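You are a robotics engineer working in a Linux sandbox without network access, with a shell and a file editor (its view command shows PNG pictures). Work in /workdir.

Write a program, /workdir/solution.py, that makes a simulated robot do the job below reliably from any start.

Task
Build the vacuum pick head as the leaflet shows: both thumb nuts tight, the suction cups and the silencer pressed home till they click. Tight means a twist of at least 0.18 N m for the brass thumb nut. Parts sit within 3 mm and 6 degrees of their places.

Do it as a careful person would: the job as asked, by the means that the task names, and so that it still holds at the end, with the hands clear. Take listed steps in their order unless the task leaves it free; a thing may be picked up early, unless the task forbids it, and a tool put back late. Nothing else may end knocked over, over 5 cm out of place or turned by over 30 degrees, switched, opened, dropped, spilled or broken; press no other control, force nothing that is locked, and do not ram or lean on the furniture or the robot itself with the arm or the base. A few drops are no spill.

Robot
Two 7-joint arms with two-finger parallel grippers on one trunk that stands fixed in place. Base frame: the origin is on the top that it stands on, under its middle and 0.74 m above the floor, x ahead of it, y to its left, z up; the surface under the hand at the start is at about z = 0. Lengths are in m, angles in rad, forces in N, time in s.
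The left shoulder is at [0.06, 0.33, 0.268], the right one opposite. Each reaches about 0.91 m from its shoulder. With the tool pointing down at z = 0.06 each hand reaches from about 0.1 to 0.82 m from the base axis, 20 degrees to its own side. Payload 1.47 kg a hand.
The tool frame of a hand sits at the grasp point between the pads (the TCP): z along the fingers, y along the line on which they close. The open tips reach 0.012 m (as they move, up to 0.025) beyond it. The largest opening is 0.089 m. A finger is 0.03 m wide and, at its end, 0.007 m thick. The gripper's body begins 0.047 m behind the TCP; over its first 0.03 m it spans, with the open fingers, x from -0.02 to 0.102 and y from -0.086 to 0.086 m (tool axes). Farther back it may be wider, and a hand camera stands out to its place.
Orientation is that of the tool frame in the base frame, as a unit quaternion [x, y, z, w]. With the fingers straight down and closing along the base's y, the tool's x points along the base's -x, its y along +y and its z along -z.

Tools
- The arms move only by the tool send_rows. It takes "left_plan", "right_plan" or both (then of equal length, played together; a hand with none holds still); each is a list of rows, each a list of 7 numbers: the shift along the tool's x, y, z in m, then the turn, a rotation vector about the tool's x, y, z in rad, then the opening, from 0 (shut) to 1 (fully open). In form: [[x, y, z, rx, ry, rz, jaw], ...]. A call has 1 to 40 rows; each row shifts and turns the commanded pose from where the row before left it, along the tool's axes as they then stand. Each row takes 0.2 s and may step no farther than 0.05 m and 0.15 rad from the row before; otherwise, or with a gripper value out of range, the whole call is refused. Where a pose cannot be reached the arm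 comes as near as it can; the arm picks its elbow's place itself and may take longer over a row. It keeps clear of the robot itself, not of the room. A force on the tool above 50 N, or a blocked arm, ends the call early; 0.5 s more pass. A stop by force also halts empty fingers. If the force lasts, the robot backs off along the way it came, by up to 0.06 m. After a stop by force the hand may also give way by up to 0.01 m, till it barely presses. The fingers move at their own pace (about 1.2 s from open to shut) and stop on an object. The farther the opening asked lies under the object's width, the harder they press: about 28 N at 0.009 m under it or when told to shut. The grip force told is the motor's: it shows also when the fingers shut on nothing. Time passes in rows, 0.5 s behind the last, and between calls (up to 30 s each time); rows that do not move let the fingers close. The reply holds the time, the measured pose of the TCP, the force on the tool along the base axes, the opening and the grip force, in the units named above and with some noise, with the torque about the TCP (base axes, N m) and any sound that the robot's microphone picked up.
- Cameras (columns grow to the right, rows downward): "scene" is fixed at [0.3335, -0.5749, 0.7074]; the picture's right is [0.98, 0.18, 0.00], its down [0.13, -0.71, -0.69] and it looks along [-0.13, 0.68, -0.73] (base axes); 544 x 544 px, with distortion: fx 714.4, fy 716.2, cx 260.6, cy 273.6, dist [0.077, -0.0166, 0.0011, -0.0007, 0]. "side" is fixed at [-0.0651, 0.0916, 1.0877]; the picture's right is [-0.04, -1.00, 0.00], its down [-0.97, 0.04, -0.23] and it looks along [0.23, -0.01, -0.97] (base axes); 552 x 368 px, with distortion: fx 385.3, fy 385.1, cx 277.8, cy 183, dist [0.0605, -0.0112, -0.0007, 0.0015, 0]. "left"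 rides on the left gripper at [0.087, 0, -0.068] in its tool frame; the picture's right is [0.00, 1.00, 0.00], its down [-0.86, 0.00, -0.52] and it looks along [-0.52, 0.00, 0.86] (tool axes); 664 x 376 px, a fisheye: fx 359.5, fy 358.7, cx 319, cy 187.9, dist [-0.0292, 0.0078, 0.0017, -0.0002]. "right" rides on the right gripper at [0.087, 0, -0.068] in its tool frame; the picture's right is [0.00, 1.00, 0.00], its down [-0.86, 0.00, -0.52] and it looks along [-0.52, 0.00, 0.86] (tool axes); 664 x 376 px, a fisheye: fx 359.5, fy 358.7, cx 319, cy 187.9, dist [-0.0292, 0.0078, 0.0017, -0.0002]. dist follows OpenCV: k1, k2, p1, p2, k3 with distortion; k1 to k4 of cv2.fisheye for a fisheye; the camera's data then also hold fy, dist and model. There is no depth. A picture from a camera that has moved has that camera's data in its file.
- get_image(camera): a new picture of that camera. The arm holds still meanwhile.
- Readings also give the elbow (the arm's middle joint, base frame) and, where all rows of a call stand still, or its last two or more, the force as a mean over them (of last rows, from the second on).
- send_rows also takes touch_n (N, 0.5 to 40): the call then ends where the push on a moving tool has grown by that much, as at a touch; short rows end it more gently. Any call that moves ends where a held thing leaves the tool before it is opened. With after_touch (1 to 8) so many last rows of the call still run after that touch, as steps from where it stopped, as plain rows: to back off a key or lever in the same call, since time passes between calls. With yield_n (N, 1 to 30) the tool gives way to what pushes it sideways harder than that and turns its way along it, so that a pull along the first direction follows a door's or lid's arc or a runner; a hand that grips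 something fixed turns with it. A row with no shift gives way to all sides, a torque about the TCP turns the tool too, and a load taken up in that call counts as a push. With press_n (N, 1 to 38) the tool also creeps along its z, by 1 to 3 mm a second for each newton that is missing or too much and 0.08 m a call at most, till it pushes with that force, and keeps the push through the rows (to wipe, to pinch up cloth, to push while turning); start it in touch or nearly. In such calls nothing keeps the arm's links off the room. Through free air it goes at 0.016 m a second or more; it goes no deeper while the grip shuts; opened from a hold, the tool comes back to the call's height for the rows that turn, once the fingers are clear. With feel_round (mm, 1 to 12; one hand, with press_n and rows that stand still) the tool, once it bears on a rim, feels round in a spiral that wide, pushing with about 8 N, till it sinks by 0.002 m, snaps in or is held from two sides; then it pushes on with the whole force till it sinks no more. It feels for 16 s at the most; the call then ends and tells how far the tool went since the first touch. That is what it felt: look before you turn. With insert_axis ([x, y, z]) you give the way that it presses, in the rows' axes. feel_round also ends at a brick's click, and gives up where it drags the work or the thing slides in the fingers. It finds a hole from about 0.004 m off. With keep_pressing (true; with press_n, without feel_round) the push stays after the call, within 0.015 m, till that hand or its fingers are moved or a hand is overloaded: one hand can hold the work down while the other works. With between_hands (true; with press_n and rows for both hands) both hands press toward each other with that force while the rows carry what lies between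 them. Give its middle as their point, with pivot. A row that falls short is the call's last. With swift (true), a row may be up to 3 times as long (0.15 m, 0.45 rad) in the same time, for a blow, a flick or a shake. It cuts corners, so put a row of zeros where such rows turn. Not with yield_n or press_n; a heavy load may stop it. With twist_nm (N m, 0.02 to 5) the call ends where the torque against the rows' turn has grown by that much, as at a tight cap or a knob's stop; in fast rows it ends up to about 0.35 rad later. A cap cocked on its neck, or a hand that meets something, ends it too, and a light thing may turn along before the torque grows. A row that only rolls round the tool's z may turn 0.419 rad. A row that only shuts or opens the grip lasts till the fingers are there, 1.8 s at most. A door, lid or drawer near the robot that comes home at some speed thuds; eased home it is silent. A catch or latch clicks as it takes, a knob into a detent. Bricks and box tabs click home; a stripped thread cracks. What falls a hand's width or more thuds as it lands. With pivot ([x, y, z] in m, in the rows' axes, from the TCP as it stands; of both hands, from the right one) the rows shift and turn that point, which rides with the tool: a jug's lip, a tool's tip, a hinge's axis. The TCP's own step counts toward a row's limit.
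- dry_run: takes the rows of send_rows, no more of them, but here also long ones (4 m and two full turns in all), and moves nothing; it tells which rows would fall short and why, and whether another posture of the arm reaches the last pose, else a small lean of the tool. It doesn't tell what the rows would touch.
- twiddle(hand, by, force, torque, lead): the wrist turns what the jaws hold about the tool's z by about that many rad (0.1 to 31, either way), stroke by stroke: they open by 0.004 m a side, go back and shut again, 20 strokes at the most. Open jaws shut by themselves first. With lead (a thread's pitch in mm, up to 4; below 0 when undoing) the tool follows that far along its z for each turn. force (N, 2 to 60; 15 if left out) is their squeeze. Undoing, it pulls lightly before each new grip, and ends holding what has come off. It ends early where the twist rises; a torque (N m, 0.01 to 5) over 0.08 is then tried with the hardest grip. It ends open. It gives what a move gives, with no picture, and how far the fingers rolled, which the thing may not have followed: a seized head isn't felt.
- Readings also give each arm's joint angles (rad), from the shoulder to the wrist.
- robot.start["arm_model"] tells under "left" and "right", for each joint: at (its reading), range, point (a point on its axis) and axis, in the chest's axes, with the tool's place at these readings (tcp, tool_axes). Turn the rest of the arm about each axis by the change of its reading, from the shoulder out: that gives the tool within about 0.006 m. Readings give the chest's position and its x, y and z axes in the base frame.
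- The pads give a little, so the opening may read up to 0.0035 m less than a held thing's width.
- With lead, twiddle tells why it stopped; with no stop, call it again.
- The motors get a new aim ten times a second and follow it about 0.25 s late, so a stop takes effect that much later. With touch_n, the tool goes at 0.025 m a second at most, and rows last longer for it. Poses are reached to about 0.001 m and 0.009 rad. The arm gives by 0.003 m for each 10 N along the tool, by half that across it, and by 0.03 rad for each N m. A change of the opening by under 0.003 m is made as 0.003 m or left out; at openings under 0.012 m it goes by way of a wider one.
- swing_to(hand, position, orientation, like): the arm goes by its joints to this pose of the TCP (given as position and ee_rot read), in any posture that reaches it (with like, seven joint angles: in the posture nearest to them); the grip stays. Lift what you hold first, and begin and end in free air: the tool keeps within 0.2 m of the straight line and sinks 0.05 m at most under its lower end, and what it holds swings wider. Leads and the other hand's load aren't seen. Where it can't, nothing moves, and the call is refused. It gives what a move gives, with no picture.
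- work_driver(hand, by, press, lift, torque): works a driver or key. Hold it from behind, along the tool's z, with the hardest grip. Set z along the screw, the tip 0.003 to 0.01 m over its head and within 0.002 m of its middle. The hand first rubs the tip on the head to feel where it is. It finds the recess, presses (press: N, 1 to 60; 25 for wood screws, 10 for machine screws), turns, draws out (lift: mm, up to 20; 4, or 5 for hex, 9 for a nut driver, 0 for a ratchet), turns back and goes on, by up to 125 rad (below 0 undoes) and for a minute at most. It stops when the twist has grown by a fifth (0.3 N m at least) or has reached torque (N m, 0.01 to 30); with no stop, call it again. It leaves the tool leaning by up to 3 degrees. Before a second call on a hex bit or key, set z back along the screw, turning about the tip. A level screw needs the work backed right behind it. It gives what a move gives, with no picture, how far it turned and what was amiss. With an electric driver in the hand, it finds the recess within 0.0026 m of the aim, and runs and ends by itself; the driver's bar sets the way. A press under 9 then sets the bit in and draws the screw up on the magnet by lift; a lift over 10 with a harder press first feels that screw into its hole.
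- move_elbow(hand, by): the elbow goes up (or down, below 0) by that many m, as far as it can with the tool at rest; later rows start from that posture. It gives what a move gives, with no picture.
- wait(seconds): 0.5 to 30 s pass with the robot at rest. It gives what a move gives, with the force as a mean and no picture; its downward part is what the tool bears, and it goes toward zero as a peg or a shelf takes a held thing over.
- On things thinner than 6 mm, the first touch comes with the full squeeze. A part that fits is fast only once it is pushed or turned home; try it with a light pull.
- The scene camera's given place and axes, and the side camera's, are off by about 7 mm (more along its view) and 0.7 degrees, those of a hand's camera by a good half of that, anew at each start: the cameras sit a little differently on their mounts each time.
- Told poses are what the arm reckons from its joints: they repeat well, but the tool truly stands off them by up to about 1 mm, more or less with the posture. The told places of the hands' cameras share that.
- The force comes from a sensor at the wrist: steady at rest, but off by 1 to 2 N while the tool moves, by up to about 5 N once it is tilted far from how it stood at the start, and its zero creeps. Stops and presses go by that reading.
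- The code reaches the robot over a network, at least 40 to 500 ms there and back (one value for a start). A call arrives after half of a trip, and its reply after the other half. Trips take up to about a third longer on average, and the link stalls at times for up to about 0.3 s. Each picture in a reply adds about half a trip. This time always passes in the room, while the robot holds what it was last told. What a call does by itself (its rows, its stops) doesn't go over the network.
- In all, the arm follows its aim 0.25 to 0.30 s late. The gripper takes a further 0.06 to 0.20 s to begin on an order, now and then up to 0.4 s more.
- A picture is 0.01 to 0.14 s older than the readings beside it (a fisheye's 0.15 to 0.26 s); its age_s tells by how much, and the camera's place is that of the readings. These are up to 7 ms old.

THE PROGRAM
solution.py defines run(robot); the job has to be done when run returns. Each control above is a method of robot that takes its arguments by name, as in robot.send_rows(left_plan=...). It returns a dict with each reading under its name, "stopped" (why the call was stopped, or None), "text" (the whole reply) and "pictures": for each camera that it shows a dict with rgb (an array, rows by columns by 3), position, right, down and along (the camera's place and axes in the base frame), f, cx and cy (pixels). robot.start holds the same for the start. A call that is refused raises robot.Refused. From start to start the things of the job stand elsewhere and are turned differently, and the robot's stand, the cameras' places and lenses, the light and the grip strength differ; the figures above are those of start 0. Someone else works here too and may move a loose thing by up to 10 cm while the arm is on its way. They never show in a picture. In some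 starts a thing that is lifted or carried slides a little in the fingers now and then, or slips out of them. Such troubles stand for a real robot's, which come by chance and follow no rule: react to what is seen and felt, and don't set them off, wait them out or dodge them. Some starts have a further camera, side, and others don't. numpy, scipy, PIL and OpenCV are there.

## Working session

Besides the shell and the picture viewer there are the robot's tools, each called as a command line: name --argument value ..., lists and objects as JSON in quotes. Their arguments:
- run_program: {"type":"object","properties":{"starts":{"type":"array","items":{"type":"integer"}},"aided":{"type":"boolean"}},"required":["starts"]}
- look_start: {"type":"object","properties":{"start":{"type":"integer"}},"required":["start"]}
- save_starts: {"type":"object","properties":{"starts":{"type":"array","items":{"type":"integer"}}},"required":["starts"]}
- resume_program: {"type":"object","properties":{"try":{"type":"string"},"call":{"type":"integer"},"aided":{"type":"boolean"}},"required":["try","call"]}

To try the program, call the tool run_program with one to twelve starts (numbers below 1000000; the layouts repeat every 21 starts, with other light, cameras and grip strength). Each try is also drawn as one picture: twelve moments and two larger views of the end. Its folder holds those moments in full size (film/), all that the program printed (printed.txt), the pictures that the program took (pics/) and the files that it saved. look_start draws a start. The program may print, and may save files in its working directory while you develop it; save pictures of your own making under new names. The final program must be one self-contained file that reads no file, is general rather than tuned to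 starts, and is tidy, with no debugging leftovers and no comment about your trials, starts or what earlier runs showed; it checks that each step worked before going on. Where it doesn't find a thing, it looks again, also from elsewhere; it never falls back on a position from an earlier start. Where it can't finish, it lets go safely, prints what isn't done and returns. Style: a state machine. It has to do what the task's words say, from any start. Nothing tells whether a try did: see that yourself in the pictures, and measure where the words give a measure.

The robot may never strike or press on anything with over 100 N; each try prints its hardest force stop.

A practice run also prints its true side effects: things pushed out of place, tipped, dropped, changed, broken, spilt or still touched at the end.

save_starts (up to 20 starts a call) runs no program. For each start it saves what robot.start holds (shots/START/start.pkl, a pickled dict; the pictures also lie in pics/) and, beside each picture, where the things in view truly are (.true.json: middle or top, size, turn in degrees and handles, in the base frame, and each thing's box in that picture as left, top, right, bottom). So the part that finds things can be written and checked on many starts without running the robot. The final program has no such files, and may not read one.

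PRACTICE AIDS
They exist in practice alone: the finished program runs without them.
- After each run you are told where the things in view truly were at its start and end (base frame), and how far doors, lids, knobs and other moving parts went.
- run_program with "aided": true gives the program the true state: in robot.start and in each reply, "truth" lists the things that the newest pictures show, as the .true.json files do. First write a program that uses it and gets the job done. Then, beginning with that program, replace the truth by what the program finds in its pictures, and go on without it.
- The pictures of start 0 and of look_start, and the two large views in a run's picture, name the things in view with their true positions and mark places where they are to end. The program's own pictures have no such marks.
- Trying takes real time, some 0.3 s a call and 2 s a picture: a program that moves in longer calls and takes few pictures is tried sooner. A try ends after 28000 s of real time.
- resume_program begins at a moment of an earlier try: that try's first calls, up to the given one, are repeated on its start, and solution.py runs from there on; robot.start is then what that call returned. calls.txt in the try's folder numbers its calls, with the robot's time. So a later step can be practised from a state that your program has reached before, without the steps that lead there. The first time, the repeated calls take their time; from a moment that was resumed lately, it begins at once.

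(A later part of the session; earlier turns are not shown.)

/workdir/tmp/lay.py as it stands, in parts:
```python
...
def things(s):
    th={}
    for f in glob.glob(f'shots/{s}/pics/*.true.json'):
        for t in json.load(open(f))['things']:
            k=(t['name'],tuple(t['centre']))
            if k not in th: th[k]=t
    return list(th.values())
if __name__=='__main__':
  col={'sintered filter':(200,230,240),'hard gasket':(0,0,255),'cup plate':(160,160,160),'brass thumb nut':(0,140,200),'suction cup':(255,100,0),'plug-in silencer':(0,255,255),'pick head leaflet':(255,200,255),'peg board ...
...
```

```bash
cd /workdir; ls runs/004_start8 runs/004_start8/*/; cat runs/004_start8/printed.txt | cut -c1-900 | head -90
```

```text
runs/004_start8:
calls.txt
film
film.png
log.pkl
pics
printed.txt
solution.py

runs/004_start8/film/:
00_0s.png
01_5s.png
02_5s.png
03_12s.png
04_12s.png
05_17s.png
06_17s.png
07_22s.png
08_22s.png
09_28s.png
10_28s.png
11_32s.png

runs/004_start8/pics/:
000_left.json
000_left.png
000_right.json
000_right.png
000_scene.json
000_scene.png
000_side.json
000_side.png
005_right.json
005_right.png
008_right.json
008_right.png
010_right.json
010_right.png
024_right.json
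024_right.png
027_right.json
027_right.png
036_right.json
036_right.png
['Refused', 'start'] /workdir/runs/004_start8 3.13.15 (main, Aug  5 2026, 12:25:43) [GCC 15.3.0]
send_rows left None ['clock: 3.2', "left joints allow a turn about the tool's z of: [6.283, -2.094]", 'head pan, tilt: [0.431, 1.162]'] [[0.301, 0.5994, 0.3301], [0.1, 0.3, 0.1], 0.0887, 0.0, [-1.152, -0.414, 0.251, 2.138, 0.098, 1.407, 2.03]] []
clock: 3.2
left_position: [0.301, 0.5994, 0.3301]
left_ee_rot: [0.087, 0.996, 0.0, -0.002]
left_force: [0.1, 0.3, 0.1]
left_wrist_torque: [-0.05, 0.01, 0.0]
left_opening: 0.0887
left_grip_force: 0.0
left_joint angles: [-1.152, -0.414, 0.251, 2.138, 0.098, 1.407, 2.03]
left_elbow: [0.0429, 0.2597, 0.557]
right_position: [0.5232, -0.0548, 0.3416]
right_ee_rot: [-0.001, 1.0, 0.0, 0.0]
right_force: [0.0, -0.1, 0.0]
right_wrist_torque: [0.02, 0.0, 0.0]
right_opening: 0.0887
right_grip_force: 0.1
right_joint angles: [0.103, 0.246, 0.517, 1.443, -0.12, 1.485, -2.525]
right_elbow: [0.1721, -0.2918, 0.5412]
left joints allow a turn about the tool's z of: [6.283, -2.094]
chest position: [0.0001, 0.0001, 0.268]
chest axes: [[1.0, 0.0, 0.0], [0.0, 1.0, 0.0], [0.0, 0.0, 1.0]]
head pan, tilt: [0.431, 1.162] dict_keys(['stopped', 'text', 'clock', 'left_position', 'left_ee_rot', 'left_force', 'left_wrist_torque', 'left_opening', 'left_grip_force', 'left_joint angles', 'left_elbow', 'right_position', 'right_ee_rot', 'right_force', 'right_wrist_torque', 'right_opening', 'right_grip_force', 'right_joint angles', 'right_elbow', "left joints allow a turn about the tool's z of", 'chest position', 'chest axes', 'head pan, tilt', 'truth', 'pictures'])
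send_rows right None ['clock: 5.5', "right joints allow a turn about the tool's z of: [5.236, -0.698]", 'head pan, tilt: [0.431, 1.162]'] [[0.28, 0.0002, 0.3299], [-0.4, 0.1, -0.1], 0.0887, 0.1, [0.248, -0.354, 0.614, 2.032, 0.201, 1.407, -2.344]] []
send_rows right None ['clock: 8.5', "right joints allow a turn about the tool's z of: [3.491, -3.316]", 'head pan, tilt: [0.431, 1.162]'] [[0.2796, 0.1006, 0.2501], [-0.2, 0.1, -0.3], 0.0887, 0.0, [0.086, 0.061, 1.037, 1.939, -0.061, 1.173, -0.424]] []
send_rows right None ['clock: 11.7', "right joints allow a turn about the tool's z of: [1.745, -4.887]", 'head pan, tilt: [0.431, 1.162]'] [[0.2506, 0.1997, 0.1212], [0.1, -0.2, 0.0], 0.0887, 0.1, [0.667, 0.51, 0.648, 1.789, -0.361, 0.965, 1.466]] []
send_rows right None ['clock: 12.9', "right joints allow a turn about the tool's z of: [1.745, -5.061]", 'head pan, tilt: [0.431, 1.162]'] [[0.2194, 0.1394, 0.0796], [0.7, 0.3, 0.6], 0.0887, 0.2, [0.562, 0.384, 0.707, 2.117, -0.358, 0.756, 1.494]] []
send_rows right None ['clock: 16.1', "right joints allow a turn about the tool's z of: [0.349, 0.0]", 'head pan, tilt: [0.431, 1.162]'] [[0.2002, 0.2, 0.1492], [-0.3, -0.1, -0.2], 0.0527, 0.1, [0.468, 0.557, 1.0, 1.81, -0.532, 1.073, 0.103]] []
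DRY right [0.16 0.2  0.06] {'stopped': None, 'text': 'right hand would fall short: row 1, 2 (row 1: the arm would meet the other arm; short by 0.04 m and 0.017 rad; no clear posture reaches the last pose from here; it does with the tool turned by [0.0, 0.262, 0.0] rad about the base axes)', 'right hand would fall short': 'row 1, 2 (row 1: the arm would meet the other arm; short by 0.04 m and 0.017 rad; no clear posture reaches the last pose from here; it does with the tool turned by [0.0, 0.262, 0.0] rad about the base axes)', 'truth': [{'name': 'sintered filter', 'centre': [0.076, -0.07, 0.007], 'size': [0.122, 0.022, 0.013], 'yaw': -86.0, 'tilt': 0, 'foot_top_z': [0.0, 0.013]}, {'name': 'hard gasket', 'centre': [0.157, 0.56, 0.016], 'size': [0.226, 0.048, 0.004], 'yaw': -113.0, 'tilt': 0, 'foot_top_z': [0.014, 0.018]}, {'name': 'cup plate', 'centre': [0.24, 0.525, 0.024], 'size': [0.22
DRY right [0.16 0.26 0.06] {'stopped': None, 'text': 'right hand would fall short: row 1, 2 (row 1: the arm would meet the other arm; short by 0.072 m and 0.0 rad; no clear posture reaches the last pose from here; it does with the tool turned by [0.192, 0.192, 0.0] rad about the base axes)', 'right hand would fall short': 'row 1, 2 (row 1: the arm would meet the other arm; short by 0.072 m and 0.0 rad; no clear posture reaches the last pose from here; it does with the tool turned by [0.192, 0.192, 0.0] rad about the base axes)', 'truth': [{'name': 'sintered filter', 'centre': [0.076, -0.07, 0.007], 'size': [0.122, 0.022, 0.013], 'yaw': -86.0, 'tilt': 0, 'foot_top_z': [0.0, 0.013]}, {'name': 'hard gasket', 'centre': [0.157, 0.56, 0.016], 'size': [0.226, 0.048, 0.004], 'yaw': -113.0, 'tilt': 0, 'foot_top_z': [0.014, 0.018]}, {'name': 'cup plate', 'centre': [0.24, 0.525, 0.024], 'size': [0.
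DRY right [0.16 0.31 0.06] {'stopped': None, 'text': 'right hand would fall short: row 1, 2 (row 1: the arm would meet the other arm; short by 0.117 m and 0.0 rad; no clear posture reaches the last pose from here)', 'right hand would fall short': 'row 1, 2 (row 1: the arm would meet the other arm; short by 0.117 m and 0.0 rad; no clear posture reaches the last pose from here)', 'truth': [{'name': 'sintered filter', 'centre': [0.076, -0.07, 0.007], 'size': [0.122, 0.022, 0.013], 'yaw': -86.0, 'tilt': 0, 'foot_top_z': [0.0, 0.013]}, {'name': 'hard gasket', 'centre': [0.157, 0.56, 0.016], 'size': [0.226, 0.048, 0.004], 'yaw': -113.0, 'tilt': 0, 'foot_top_z': [0.014, 0.018]}, {'name': 'cup plate', 'centre': [0.24, 0.525, 0.024], 'size': [0.226, 0.048, 0.02], 'yaw': -113.0, 'tilt': 0, 'foot_top_z': [0.014, 0.034]}, {'name': 'brass thumb nut', 'centre': [0.081, -0.178, 0.008], 'size': [0.028, 
DRY right [0.16 0.36 0.06] {'stopped': None, 'text': 'right hand would fall short: row 1, 2 (row 1: the arm would meet the other arm; short by 0.165 m and 0.0 rad; no clear posture reaches the last pose from here)', 'right hand would fall short': 'row 1, 2 (row 1: the arm would meet the other arm; short by 0.165 m and 0.0 rad; no clear posture reaches the last pose from here)', 'truth': [{'name': 'sintered filter', 'centre': [0.076, -0.07, 0.007], 'size': [0.122, 0.022, 0.013], 'yaw': -86.0, 'tilt': 0, 'foot_top_z': [0.0, 0.013]}, {'name': 'hard gasket', 'centre': [0.157, 0.56, 0.016], 'size': [0.226, 0.048, 0.004], 'yaw': -113.0, 'tilt': 0, 'foot_top_z': [0.014, 0.018]}, {'name': 'cup plate', 'centre': [0.24, 0.525, 0.024], 'size': [0.226, 0.048, 0.02], 'yaw': -113.0, 'tilt': 0, 'foot_top_z': [0.014, 0.034]}, {'name': 'brass thumb nut', 'centre': [0.081, -0.178, 0.008], 'size': [0.028,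 
DRY right [0.16 0.36 0.06] {'stopped': None, 'text': 'right hand would fall short: row 1, 2 (row 1: the arm would meet the other arm; short by 0.15 m and 1.449 rad; no clear posture reaches the last pose from here)', 'right hand would fall short': 'row 1, 2 (row 1: the arm would meet the other arm; short by 0.15 m and 1.449 rad; no clear posture reaches the last pose from here)', 'truth': [{'name': 'sintered filter', 'centre': [0.076, -0.07, 0.007], 'size': [0.122, 0.022, 0.013], 'yaw': -86.0, 'tilt': 0, 'foot_top_z': [0.0, 0.013]}, {'name': 'hard gasket', 'centre': [0.157, 0.56, 0.016], 'size': [0.226, 0.048, 0.004], 'yaw': -113.0, 'tilt': 0, 'foot_top_z': [0.014, 0.018]}, {'name': 'cup plate', 'centre': [0.24, 0.525, 0.024], 'size': [0.226, 0.048, 0.02], 'yaw': -113.0, 'tilt': 0, 'foot_top_z': [0.014, 0.034]}, {'name': 'brass thumb nut', 'centre': [0.081, -0.178, 0.008], 'size': [0.028
DRY right [0.2  0.36 0.06] {'stopped': None, 'text': 'right hand would fall short: row 1, 2 (row 1: the arm would meet the other arm; short by 0.158 m and 0.0 rad; no clear posture reaches the last pose from here; it does with the tool turned by [0.192, 0.192, 0.0] rad about the base axes)', 'right hand would fall short': 'row 1, 2 (row 1: the arm would meet the other arm; short by 0.158 m and 0.0 rad; no clear posture reaches the last pose from here; it does with the tool turned by [0.192, 0.192, 0.0] rad about the base axes)', 'truth': [{'name': 'sintered filter', 'centre': [0.076, -0.07, 0.007], 'size': [0.122, 0.022, 0.013], 'yaw': -86.0, 'tilt': 0, 'foot_top_z': [0.0, 0.013]}, {'name': 'hard gasket', 'centre': [0.157, 0.56, 0.016], 'size': [0.226, 0.048, 0.004], 'yaw': -113.0, 'tilt': 0, 'foot_top_z': [0.014, 0.018]}, {'name': 'cup plate', 'centre': [0.24, 0.525, 0.024], 'size': [0.
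DRY left [0.235 0.505 0.06 ] {'stopped': None, 'text': 'every row is in reach', 'every row is in reach': '', 'truth': [{'name': 'sintered filter', 'centre': [0.076, -0.07, 0.007], 'size': [0.122, 0.022, 0.013], 'yaw': -86.0, 'tilt': 0, 'foot_top_z': [0.0, 0.013]}, {'name': 'hard gasket', 'centre': [0.157, 0.56, 0.016], 'size': [0.226, 0.048, 0.004], 'yaw': -113.0, 'tilt': 0, 'foot_top_z': [0.014, 0.018]}, {'name': 'cup plate', 'centre': [0.24, 0.525, 0.024], 'size': [0.226, 0.048, 0.02], 'yaw': -113.0, 'tilt': 0, 'foot_top_z': [0.014, 0.034]}, {'name': 'brass thumb nut', 'centre': [0.081, -0.178, 0.008], 'size': [0.028, 0.028, 0.016], 'yaw': 162.0, 'tilt': 0, 'foot_top_z': [0.0, 0.016]}, {'name': 'brass thumb nut', 'centre': [0.071, 0.048, 0.008], 'size': [0.028, 0.028, 0.016], 'yaw': 129.0, 'tilt': 0, 'foot_top_z': [0.0, 0.016]}, {'name': 'suction cup', 'centre': [0.032, -0.067, 0.012],
DRY left [0.2  0.47 0.06] {'stopped': None, 'text': 'every row is in reach', 'every row is in reach': '', 'truth': [{'name': 'sintered filter', 'centre': [0.076, -0.07, 0.007], 'size': [0.122, 0.022, 0.013], 'yaw': -86.0, 'tilt': 0, 'foot_top_z': [0.0, 0.013]}, {'name': 'hard gasket', 'centre': [0.157, 0.56, 0.016], 'size': [0.226, 0.048, 0.004], 'yaw': -113.0, 'tilt': 0, 'foot_top_z': [0.014, 0.018]}, {'name': 'cup plate', 'centre': [0.24, 0.525, 0.024], 'size': [0.226, 0.048, 0.02], 'yaw': -113.0, 'tilt': 0, 'foot_top_z': [0.014, 0.034]}, {'name': 'brass thumb nut', 'centre': [0.081, -0.178, 0.008], 'size': [0.028, 0.028, 0.016], 'yaw': 162.0, 'tilt': 0, 'foot_top_z': [0.0, 0.016]}, {'name': 'brass thumb nut', 'centre': [0.071, 0.048, 0.008], 'size': [0.028, 0.028, 0.016], 'yaw': 129.0, 'tilt': 0, 'foot_top_z': [0.0, 0.016]}, {'name': 'suction cup', 'centre': [0.032, -0.067, 0.012], 's
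DRY left [0.179 0.449 0.06 ] {'stopped': None, 'text': 'every row is in reach', 'every row is in reach': '', 'truth': [{'name': 'sintered filter', 'centre': [0.076, -0.07, 0.007], 'size': [0.122, 0.022, 0.013], 'yaw': -86.0, 'tilt': 0, 'foot_top_z': [0.0, 0.013]}, {'name': 'hard gasket', 'centre': [0.157, 0.56, 0.016], 'size': [0.226, 0.048, 0.004], 'yaw': -113.0, 'tilt': 0, 'foot_top_z': [0.014, 0.018]}, {'name': 'cup plate', 'centre': [0.24, 0.525, 0.024], 'size': [0.226, 0.048, 0.02], 'yaw': -113.0, 'tilt': 0, 'foot_top_z': [0.014, 0.034]}, {'name': 'brass thumb nut', 'centre': [0.081, -0.178, 0.008], 'size': [0.028, 0.028, 0.016], 'yaw': 162.0, 'tilt': 0, 'foot_top_z': [0.0, 0.016]}, {'name': 'brass thumb nut', 'centre': [0.071, 0.048, 0.008], 'size': [0.028, 0.028, 0.016], 'yaw': 129.0, 'tilt': 0, 'foot_top_z': [0.0, 0.016]}, {'name': 'suction cup', 'centre': [0.032, -0.067, 0.012],
DRY left [0.158 0.428 0.06 ] {'stopped': None, 'text': 'left hand would fall short: row 3 (row 3: joint 4 at its end (1 is at the shoulder); short by 0.032 m and 0.0 rad; another posture of the arm reaches the last pose)', 'left hand would fall short': 'row 3 (row 3: joint 4 at its end (1 is at the shoulder); short by 0.032 m and 0.0 rad; another posture of the arm reaches the last pose)', 'truth': [{'name': 'sintered filter', 'centre': [0.076, -0.07, 0.007], 'size': [0.122, 0.022, 0.013], 'yaw': -86.0, 'tilt': 0, 'foot_top_z': [0.0, 0.013]}, {'name': 'hard gasket', 'centre': [0.157, 0.56, 0.016], 'size': [0.226, 0.048, 0.004], 'yaw': -113.0, 'tilt': 0, 'foot_top_z': [0.014, 0.018]}, {'name': 'cup plate', 'centre': [0.24, 0.525, 0.024], 'size': [0.226, 0.048, 0.02], 'yaw': -113.0, 'tilt': 0, 'foot_top_z': [0.014, 0.034]}, {'name': 'brass thumb nut', 'centre': [0.081, -0.178, 0.008], 'siz
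send_rows right None ['clock: 18.2', 'right hand out of reach, approached as far as the arm can: row 1 (row 1: the arm would meet the other arm; short by 0.025 m and 0.0 rad)', "right joints allow a turn about the tool's z of: [0.349, 0.0]", 'head pan, tilt: [0.431, 1.162]'] [[0.1999, 0.2001, 0.1502], [-0.1, 0.0, 0.0], 0.0668, 0.0, [0.468, 0.553, 1.002, 1.812, -0.531, 1.073, 0.103]] []
send_rows right None ['clock: 19.4', 'right hand out of reach, approached as far as the arm can: row 2 (row 2: the arm would meet the other arm; short by 0.043 m and 0.0 rad)', "right joints allow a turn about the tool's z of: [0.349, -3.491]", 'head pan, tilt: [0.431, 1.162]'] [[0.1865, 0.2035, 0.1088], [0.0, -0.2, 0.1], 0.0668, 0.0, [0.531, 0.611, 0.942, 1.85, -0.592, 0.991, 0.164]] []
send_rows right None ['clock: 21.2', "right joints allow a turn about the tool's z of: [0.349, -3.491]", 'head pan, tilt: [0.431, 1.162]'] [[0.1868, 0.2034, 0.1089], [-0.1, 0.0, -0.1], 0.0, 22.5, [0.529, 0.611, 0.942, 1.85, -0.592, 0.99, 0.164]] []
send_rows right None ['clock: 22.2', 'right hand out of reach, approached as far as the arm can: row 1 (row 1: the arm would meet the other arm; short by 0.003 m and 0.0 rad)', "right joints allow a turn about the tool's z of: [0.349, -3.491]", 'head pan, tilt: [0.431, 1.162]'] [[0.1868, 0.2034, 0.1089], [-0.1, 0.1, 0.0], 0.0, 22.9, [0.529, 0.611, 0.942, 1.85, -0.592, 0.99, 0.164]] []
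wait right None ['clock: 23.7', 'head pan, tilt: [0.431, 1.162]'] [[0.1868, 0.2034, 0.1089], [-0.1, 0.0, -0.2], 0.0, 22.4, [0.529, 0.611, 0.942, 1.85, -0.592, 0.99, 0.164]] []
send_rows right None ['clock: 27.7', "right joints allow a turn about the tool's z of: [3.84, -3.316]", 'head pan, tilt: [0.431, 1.162]'] [[0.2298, 0.2098, 0.0376], [-0.1, 0.1, 0.0], 0.0, 22.9, [0.578, 0.768, 0.806, 1.792, -0.7, 0.895, 0.136]] []
send_rows right None ['clock: 28.9', "right joints allow a turn about the tool's z of: [3.84, -3.316]", 'head pan, tilt: [0.431, 1.162]'] [[0.2301, 0.2103, 0.0279], [-0.1, 0.0, -0.1], 0.0, 22.6, [0.571, 0.799, 0.813, 1.787, -0.737, 0.89, 0.155]] []
send_rows right None ['clock: 30.8', "right joints allow a turn about the tool's z of: [3.84, -3.316]", 'head pan, tilt: [0.431, 1.162]'] [[0.2312, 0.2103, 0.0279], [2.3, -0.7, -0.6], 0.0697, 0.0, [0.567, 0.798, 0.813, 1.792, -0.738, 0.881, 0.154]] []
send_rows right None ['clock: 31.8', "right joints allow a turn about the tool's z of: [3.316, -3.316]", 'head pan, tilt: [0.431, 1.162]'] [[0.2296, 0.2108, 0.1079], [-0.3, 0.1, -0.5], 0.0704, 0.2, [0.504, 0.661, 0.916, 1.772, -0.609, 1.014, 0.082]] []
```

View /workdir/runs/004_start8/film.png

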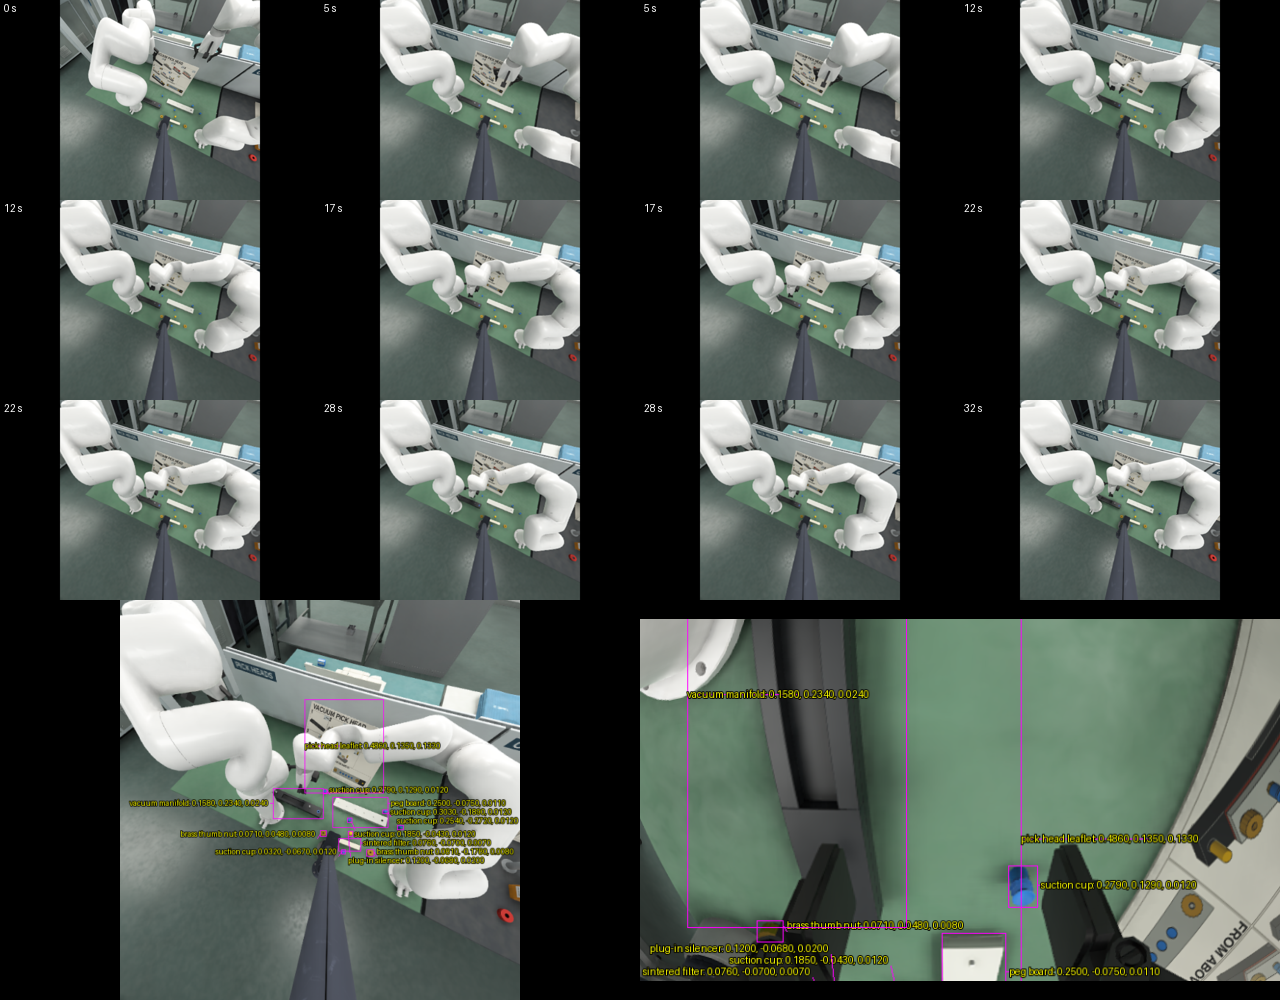

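```bash
cd /workdir; cat > tmp/mont.py <<'E'
import sys,cv2,numpy as np
def mont(fs,out,cols=2,scale=1.0):
    ims=[cv2.imread(f) if isinstance(f,str) else f for f in fs]
    for f,i in zip(fs,ims):
        if isinstance(f,str): cv2.putText(i,f.split('/')[-1][:-4],(3,14),0,0.5,(0,255,255),1)
    h=max(i.shape[0] for i in ims);w=max(i.shape[1] for i in ims)
    rows=-(-len(ims)//cols)
    M=np.zeros((rows*h,cols*w,3),np.uint8)
    for k,i in enumerate(ims): M[k//cols*h:k//cols*h+i.shape[0],k%cols*w:k%cols*w+i.shape[1]]=i
    if scale!=1: M=cv2.resize(M,None,fx=scale,fy=scale,interpolation=cv2.INTER_CUBIC if scale>1 else cv2.INTER_AREA)
    cv2.imwrite(out,M)
if __name__=='__main__': mont(sys.argv[3:],'/workdir/tmp/m.png',int(sys.argv[1]),float(sys.argv[2]))
E
python3 tmp/mont.py 2 1.2 runs/004_start8/pics/0{05,08,10,27}_right.png; python3 -c "
import pickle
L=pickle.load(open('runs/004_start8/log.pkl','rb'))
for n,k,r in L[:8]: print(n,list(r['pictures']),r['clock'])
"; cat runs/004_start8/calls.txt | head -20 | cut -c1-200
```

```text
send_rows [] 3.2
send_rows [] 5.5
send_rows [] 8.5
1 3.2 s send_rows
2 5.5 s send_rows
3 8.5 s send_rows
4 8.6 s get_image
5 11.7 s send_rows
6 11.7 s get_image
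7 12.9 s send_rows
8 13.0 s get_image
9 16.1 s send_rows
10 16.1 s dry_run
11 16.2 s dry_run
12 16.3 s dry_run
13 16.4 s dry_run
14 16.4 s dry_run
15 16.5 s dry_run
16 16.6 s dry_run
17 16.7 s dry_run
18 16.8 s dry_run
19 16.9 s dry_run
20 18.2 s send_rowsTraceback (most recent call last):
  File "<string>", line 4, in <module>
    for n,k,r in L[:8]: print(n,list(r['pictures']),r['clock'])
                                                    ~^^^^^^^^^
KeyError: 'clock'
```

View /workdir/tmp/m.png

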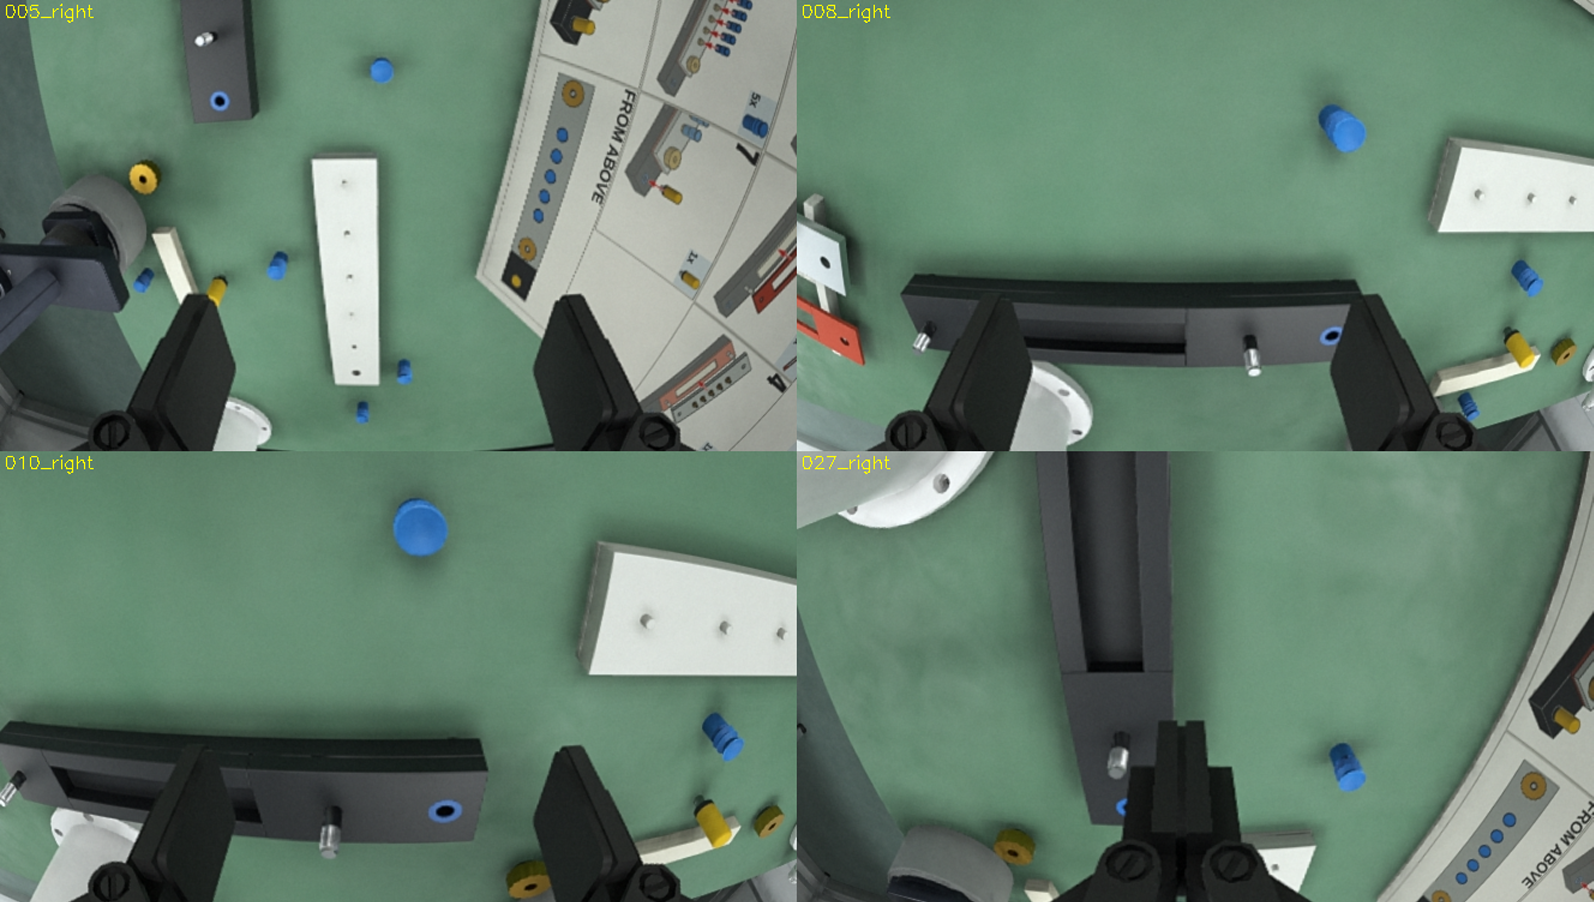

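```bash
cd /workdir
cat > tmp/ov.py <<'E'
import numpy as np,cv2,pickle,sys
from scipy.spatial.transform import Rotation as Rot
def proj(p,P):
    c=(np.atleast_2d(P)-p['position'])@np.array([p['right'],p['down'],p['along']]).T
    x,y=c[:,0]/c[:,2],c[:,1]/c[:,2];d=p['dist'];r2=x*x+y*y
    k=1+d[0]*r2+d[1]*r2*r2
    return np.c_[p['f']*x*k+p['cx'],p['fy']*y*k+p['cy']],c[:,2]
# canonical zero pose
PT=np.array([[0,0,.267],[0,0,.267],[0,0,.56],[.0525,0,.56],[.13,0,.2175],[.13,0,.2175],[.206,0,.1205]])
AX=np.array([[0,0,1],[0,1,0],[0,0,1],[0,-1,0],[0,0,-1],[0,1,0],[0,0,-1.]])
TCP=np.array([.206,0,.1205-.15])
def frames(q):
    T=np.eye(4);o=[T]
    for i in range(7):
        R=Rot.from_rotvec(AX[i]*q[i]).as_matrix();M=np.eye(4);M[:3,:3]=R;M[:3,3]=PT[i]-R@PT[i];T=T@M;o.append(T)
    return o
exec(open('tmp/caps.py').read())
ims=[]
for s,cam in eval(sys.argv[1]):
    d=pickle.load(open(f'shots/{s}/start.pkl','rb'));p=d['pictures'][cam];K=2 if cam=='side' else 1.5
    im=cv2.resize(p['rgb'][...,::-1],None,fx=K,fy=K,interpolation=cv2.INTER_CUBIC)
    def cap(a,b,r,col):
        m=np.zeros(im.shape[:2],np.uint8)
        uv,z=proj(p,np.linspace(a,b,25))
        for u,zz in zip(uv,z):
            if zz>.15 and np.abs(u).max()<1500: cv2.circle(m,tuple(int(v*K) for v in u),int(r/zz*p['f']*K),255,-1)
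        cv2.drawContours(im,cv2.findContours(m,0,1)[0],-1,col,1)
    for h,sg in(('left',-1),('right',1)):
        q=np.array(d[h+'_joint angles'])*[sg,1,sg,1,sg,1,sg];F=frames(q);B=np.array([.06,-.33*sg,0])
        print(s,h,np.round((F[7]@[*TCP,1])[:3]+B-d[h+'_position'],4),np.round(q,2))
        for l,a,b,r in CAPS: cap((F[l]@[*a,1])[:3]+B,(F[l]@[*b,1])[:3]+B,r,[(0,0,255),(0,255,0),(255,0,0),(0,255,255)][l%4])
    for a,b,r in POST: cap(np.array(a),np.array(b),r,(255,0,255))
    ims.append(im)
sys.path.insert(0,'tmp');from mont import mont
mont(ims,'tmp/m.png',2)
E
cat > tmp/caps.py <<'E'
CAPS=[(0,(0,0,0),(0,0,.16),.046),(1,(0,0,.16),(0,0,.267),.046),(1,(0,-.02,.267),(0,.03,.267),.046),
(2,(0,.085,.267),(0,.085,.36),.042),(2,(0,.085,.36),(0,0,.40),.042),(2,(0,0,.40),(0,0,.46),.043),
(3,(0,0,.46),(.0525,0,.56),.043),(4,(.0525,-.07,.56),(.13,-.07,.48),.04),(4,(.13,-.07,.48),(.13,0,.42),.04),(4,(.13,0,.42),(.13,0,.36),.04),
(5,(.13,0,.36),(.13,.06,.3),.035),(5,(.13,.06,.3),(.13,.06,.2175),.03),(6,(.13,0,.2175),(.206,0,.2175),.04),(6,(.206,0,.2175),(.206,0,.12),.04),
(7,(.206,-.015,.07),(.206,.015,.07),.04),(7,(.24,0,.11),(.293,0,.05),.012),(7,(.293,0,.04),(.296,0,.045),.02)]
POST=[((0,0,0.02),(0,0,.03),.045),((-.08,0,.1),(.05,0,.1),.02),((-.02,0,.1),(-.15,0,.7),.02)]
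E
python3 tmp/ov.py "[(16,'scene'),(3,'scene'),(1,'side'),(6,'side')]"
```

```text
16 left [ 0.0266 -0.0289  0.0957] [-0.75  0.06 -0.09  1.68  0.    1.4   2.29]
16 right [-0.0011 -0.0271  0.3557] [-1.53 -0.26 -0.02  1.96 -0.    1.45  1.6 ]
3 left [-0.0993 -0.1444  0.6562] [ 0.62 -0.52 -0.31  2.32 -0.16  1.32 -2.75]
3 right [0.0355 0.0383 0.1424] [ 0.76  0.04  0.08  1.73 -0.    1.38 -2.31]
1 left [ 0.0703 -0.0495  0.1687] [-0.48  0.25 -0.29  1.75  0.08  1.15  2.35]
1 right [-0.0026 -0.0272  0.3637] [-1.51 -0.26 -0.03  1.96 -0.01  1.44  1.6 ]
6 left [ 0.0044 -0.0022  0.0072] [-0.33  0.27 -0.36  1.58  0.1   1.31  2.44]
6 right [0.0632 0.0734 0.3942] [-1.24 -0.36  0.73  2.01  0.24  1.41  2.56]
```

View /workdir/tmp/m.png

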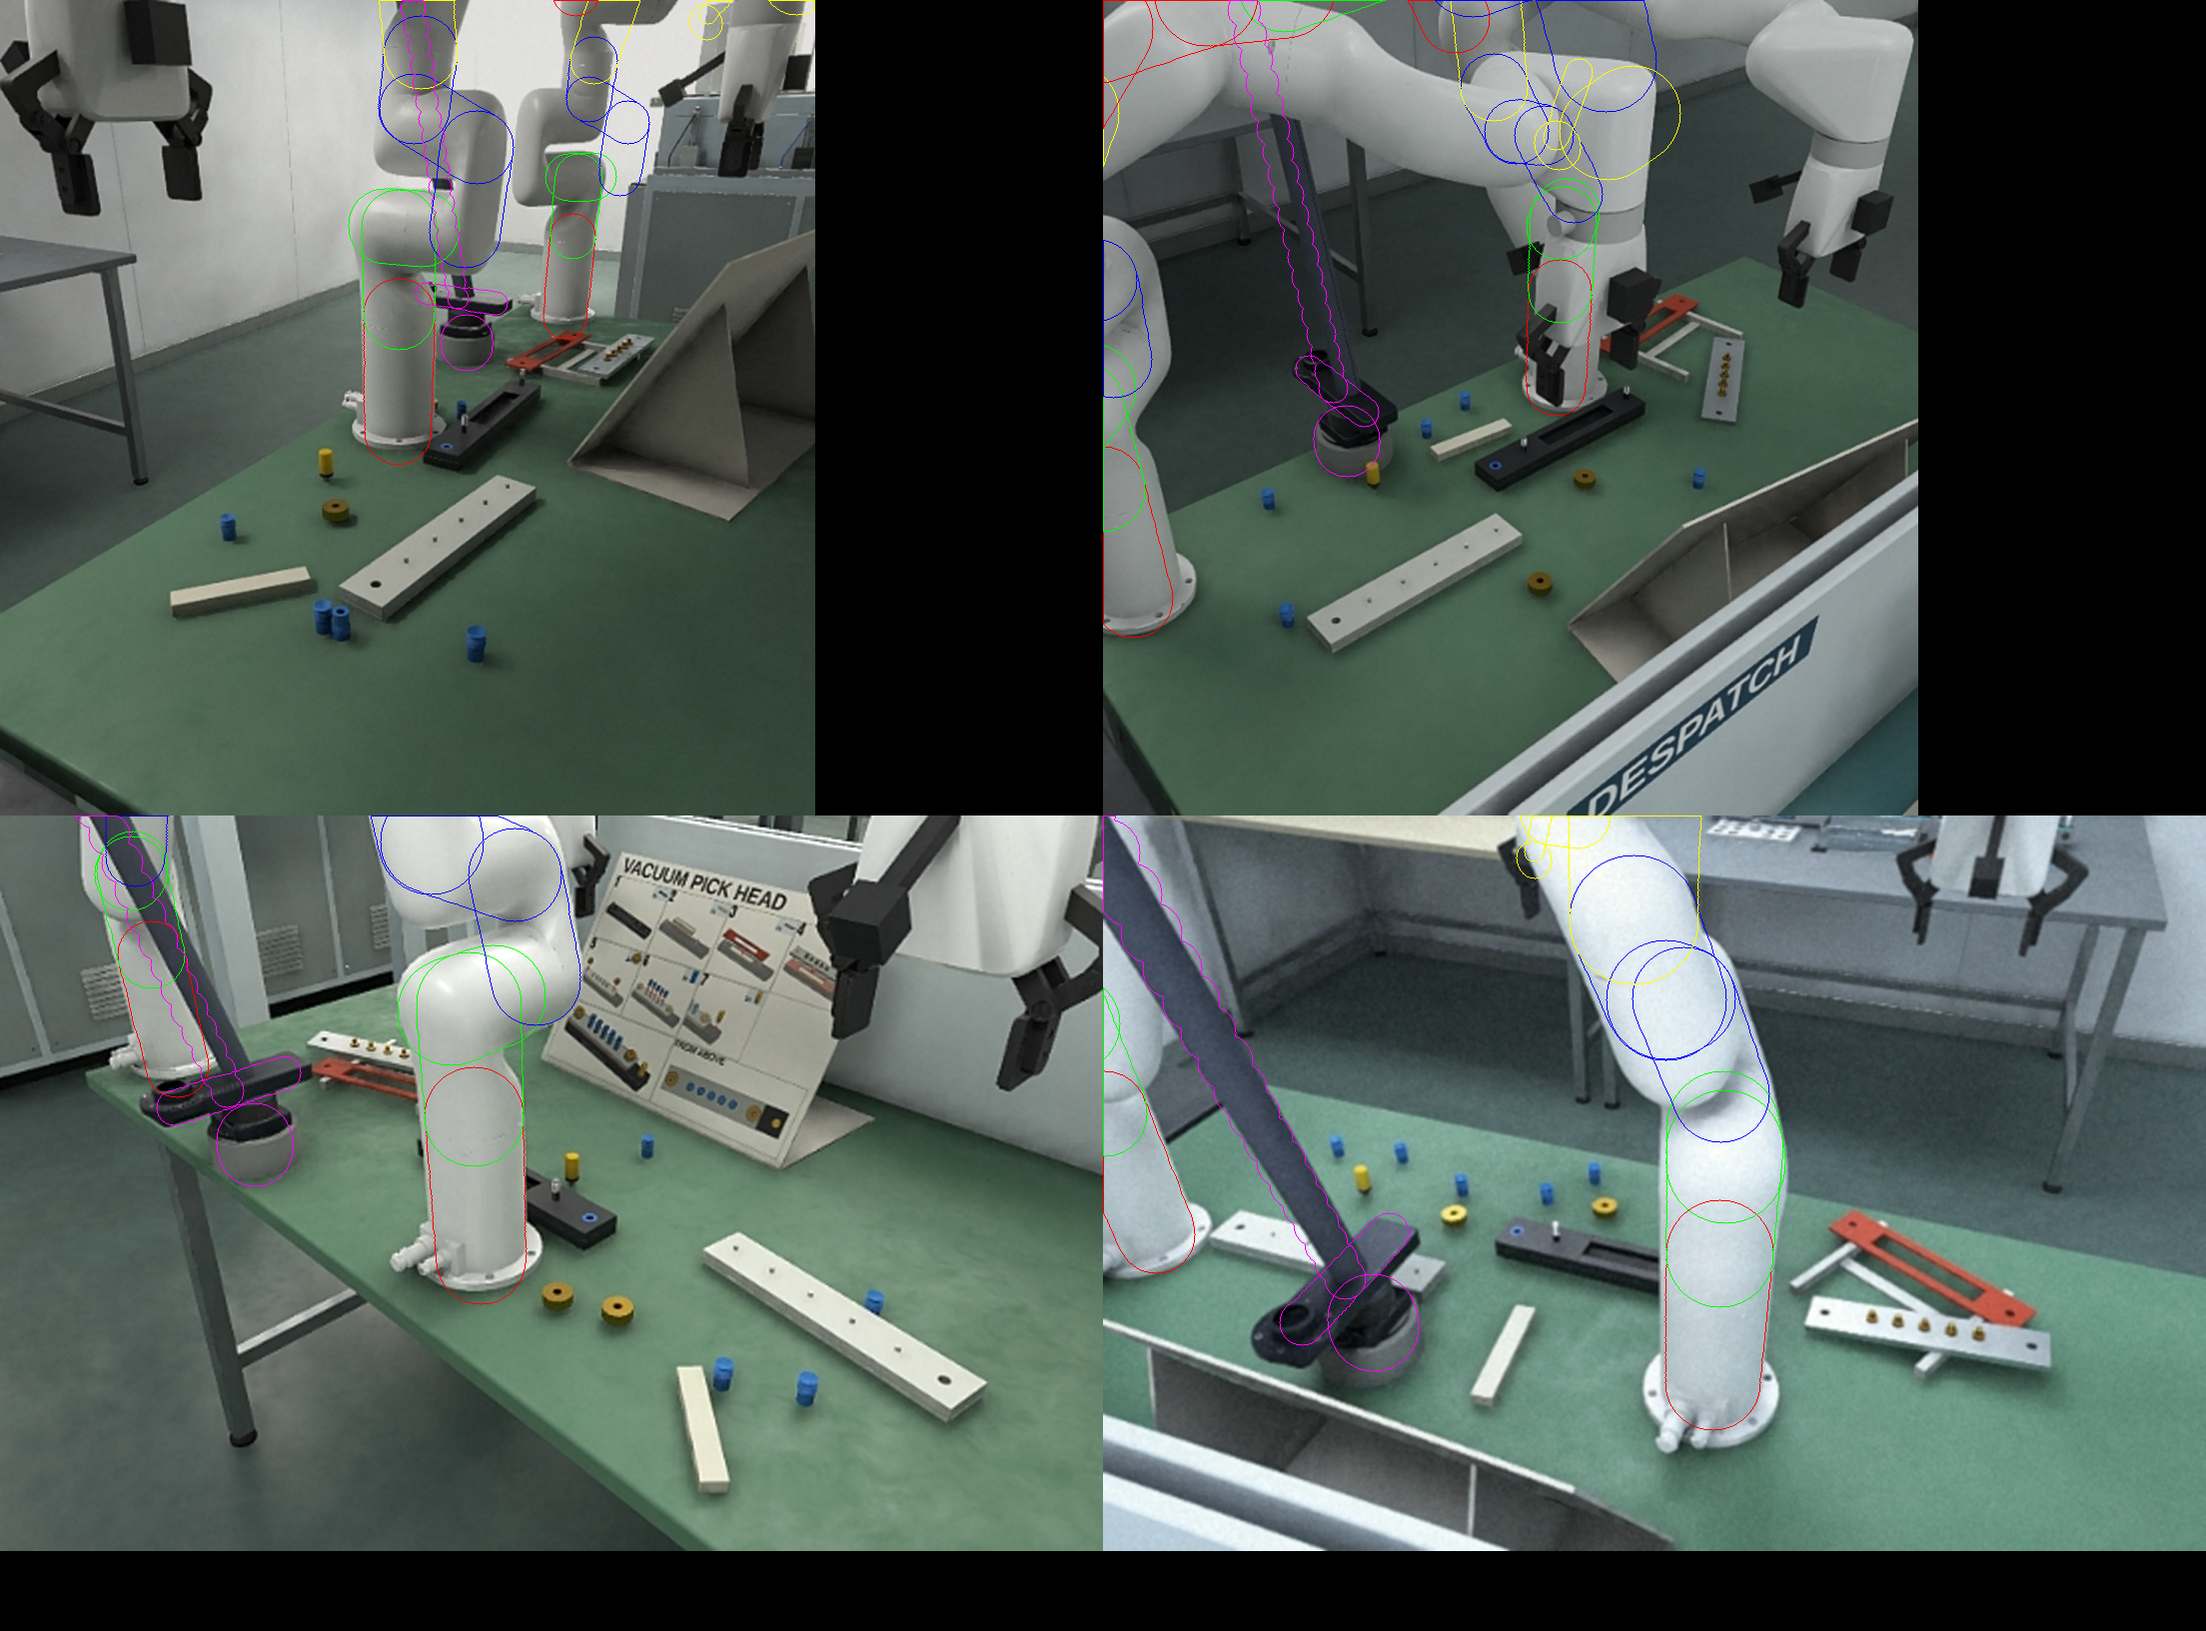

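```bash
cd /workdir; python3 - <<'E'
s=open('tmp/ov.py').read()
s=s.replace("q=np.array(d[h+'_joint angles'])*[sg,1,sg,1,sg,1,sg];F=frames(q);B=np.array([.06,-.33*sg,0])","q=np.array(d[h+'_joint angles']);q[3]=np.pi-q[3];F=[np.diag([1,sg,1,1])@f for f in frames(q)];B=np.array([.06,-.33*sg,0])")
s=s.replace("mont(ims,'tmp/m.png',2)","mont(ims,'tmp/m.png',2,0.8)")
open('tmp/ov.py','w').write(s)
E
cat > tmp/caps.py <<'E'
CAPS=[(0,(0,0,0),(0,0,.16),.046),(1,(0,0,.16),(0,0,.267),.046),(1,(0,-.01,.267),(0,.07,.267),.046),
(2,(0,.08,.267),(0,.08,.385),.044),(2,(0,.08,.385),(0,0,.385),.044),(2,(0,0,.385),(0,0,.46),.043),
(3,(0,0,.46),(.0525,0,.56),.043),(4,(.0525,-.07,.56),(.13,-.07,.48),.04),(4,(.13,-.07,.48),(.13,0,.42),.04),(4,(.13,0,.42),(.13,0,.36),.04),
(5,(.13,0,.36),(.13,0,.2175),.04),(6,(.13,0,.2175),(.206,0,.2175),.04),(6,(.206,0,.2175),(.206,0,.12),.04),
(7,(.206,-.015,.07),(.206,.015,.07),.04),(7,(.24,0,.10),(.293,0,.05),.008),(7,(.293,0,.04),(.296,0,.045),.02),(7,(.16,0,.08),(.16,0,.085),.02)]
POST=[((0,0,0.02),(0,0,.03),.045),((-.08,0,.1),(.05,0,.1),.02),((-.02,0,.1),(-.15,0,.7),.02)]
E
python3 tmp/ov.py "[(16,'scene'),(3,'scene'),(1,'scene'),(6,'scene')]"
```

```text
16 left [ 0.0004 -0.     -0.0013] [ 0.75  0.06  0.09  1.46 -0.    1.4  -2.29]
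16 right [-0.0003  0.0006 -0.0015] [-1.53 -0.26 -0.02  1.18 -0.    1.45  1.6 ]
3 left [-0.0003 -0.0002 -0.0013] [-0.62 -0.52  0.31  0.82  0.16  1.32  2.75]
3 right [-0.     -0.0002 -0.0013] [ 0.76  0.04  0.08  1.41 -0.    1.38 -2.31]
1 left [ 0.0004 -0.0001 -0.0005] [ 0.48  0.25  0.29  1.39 -0.08  1.15 -2.35]
1 right [-0.0002  0.0002 -0.0015] [-1.51 -0.26 -0.03  1.18 -0.01  1.44  1.6 ]
6 left [ 0.0003  0.0002 -0.0007] [ 0.33  0.27  0.36  1.56 -0.1   1.31 -2.44]
6 right [ 0.0005 -0.0003 -0.0003] [-1.24 -0.36  0.73  1.13  0.24  1.41  2.56]
```

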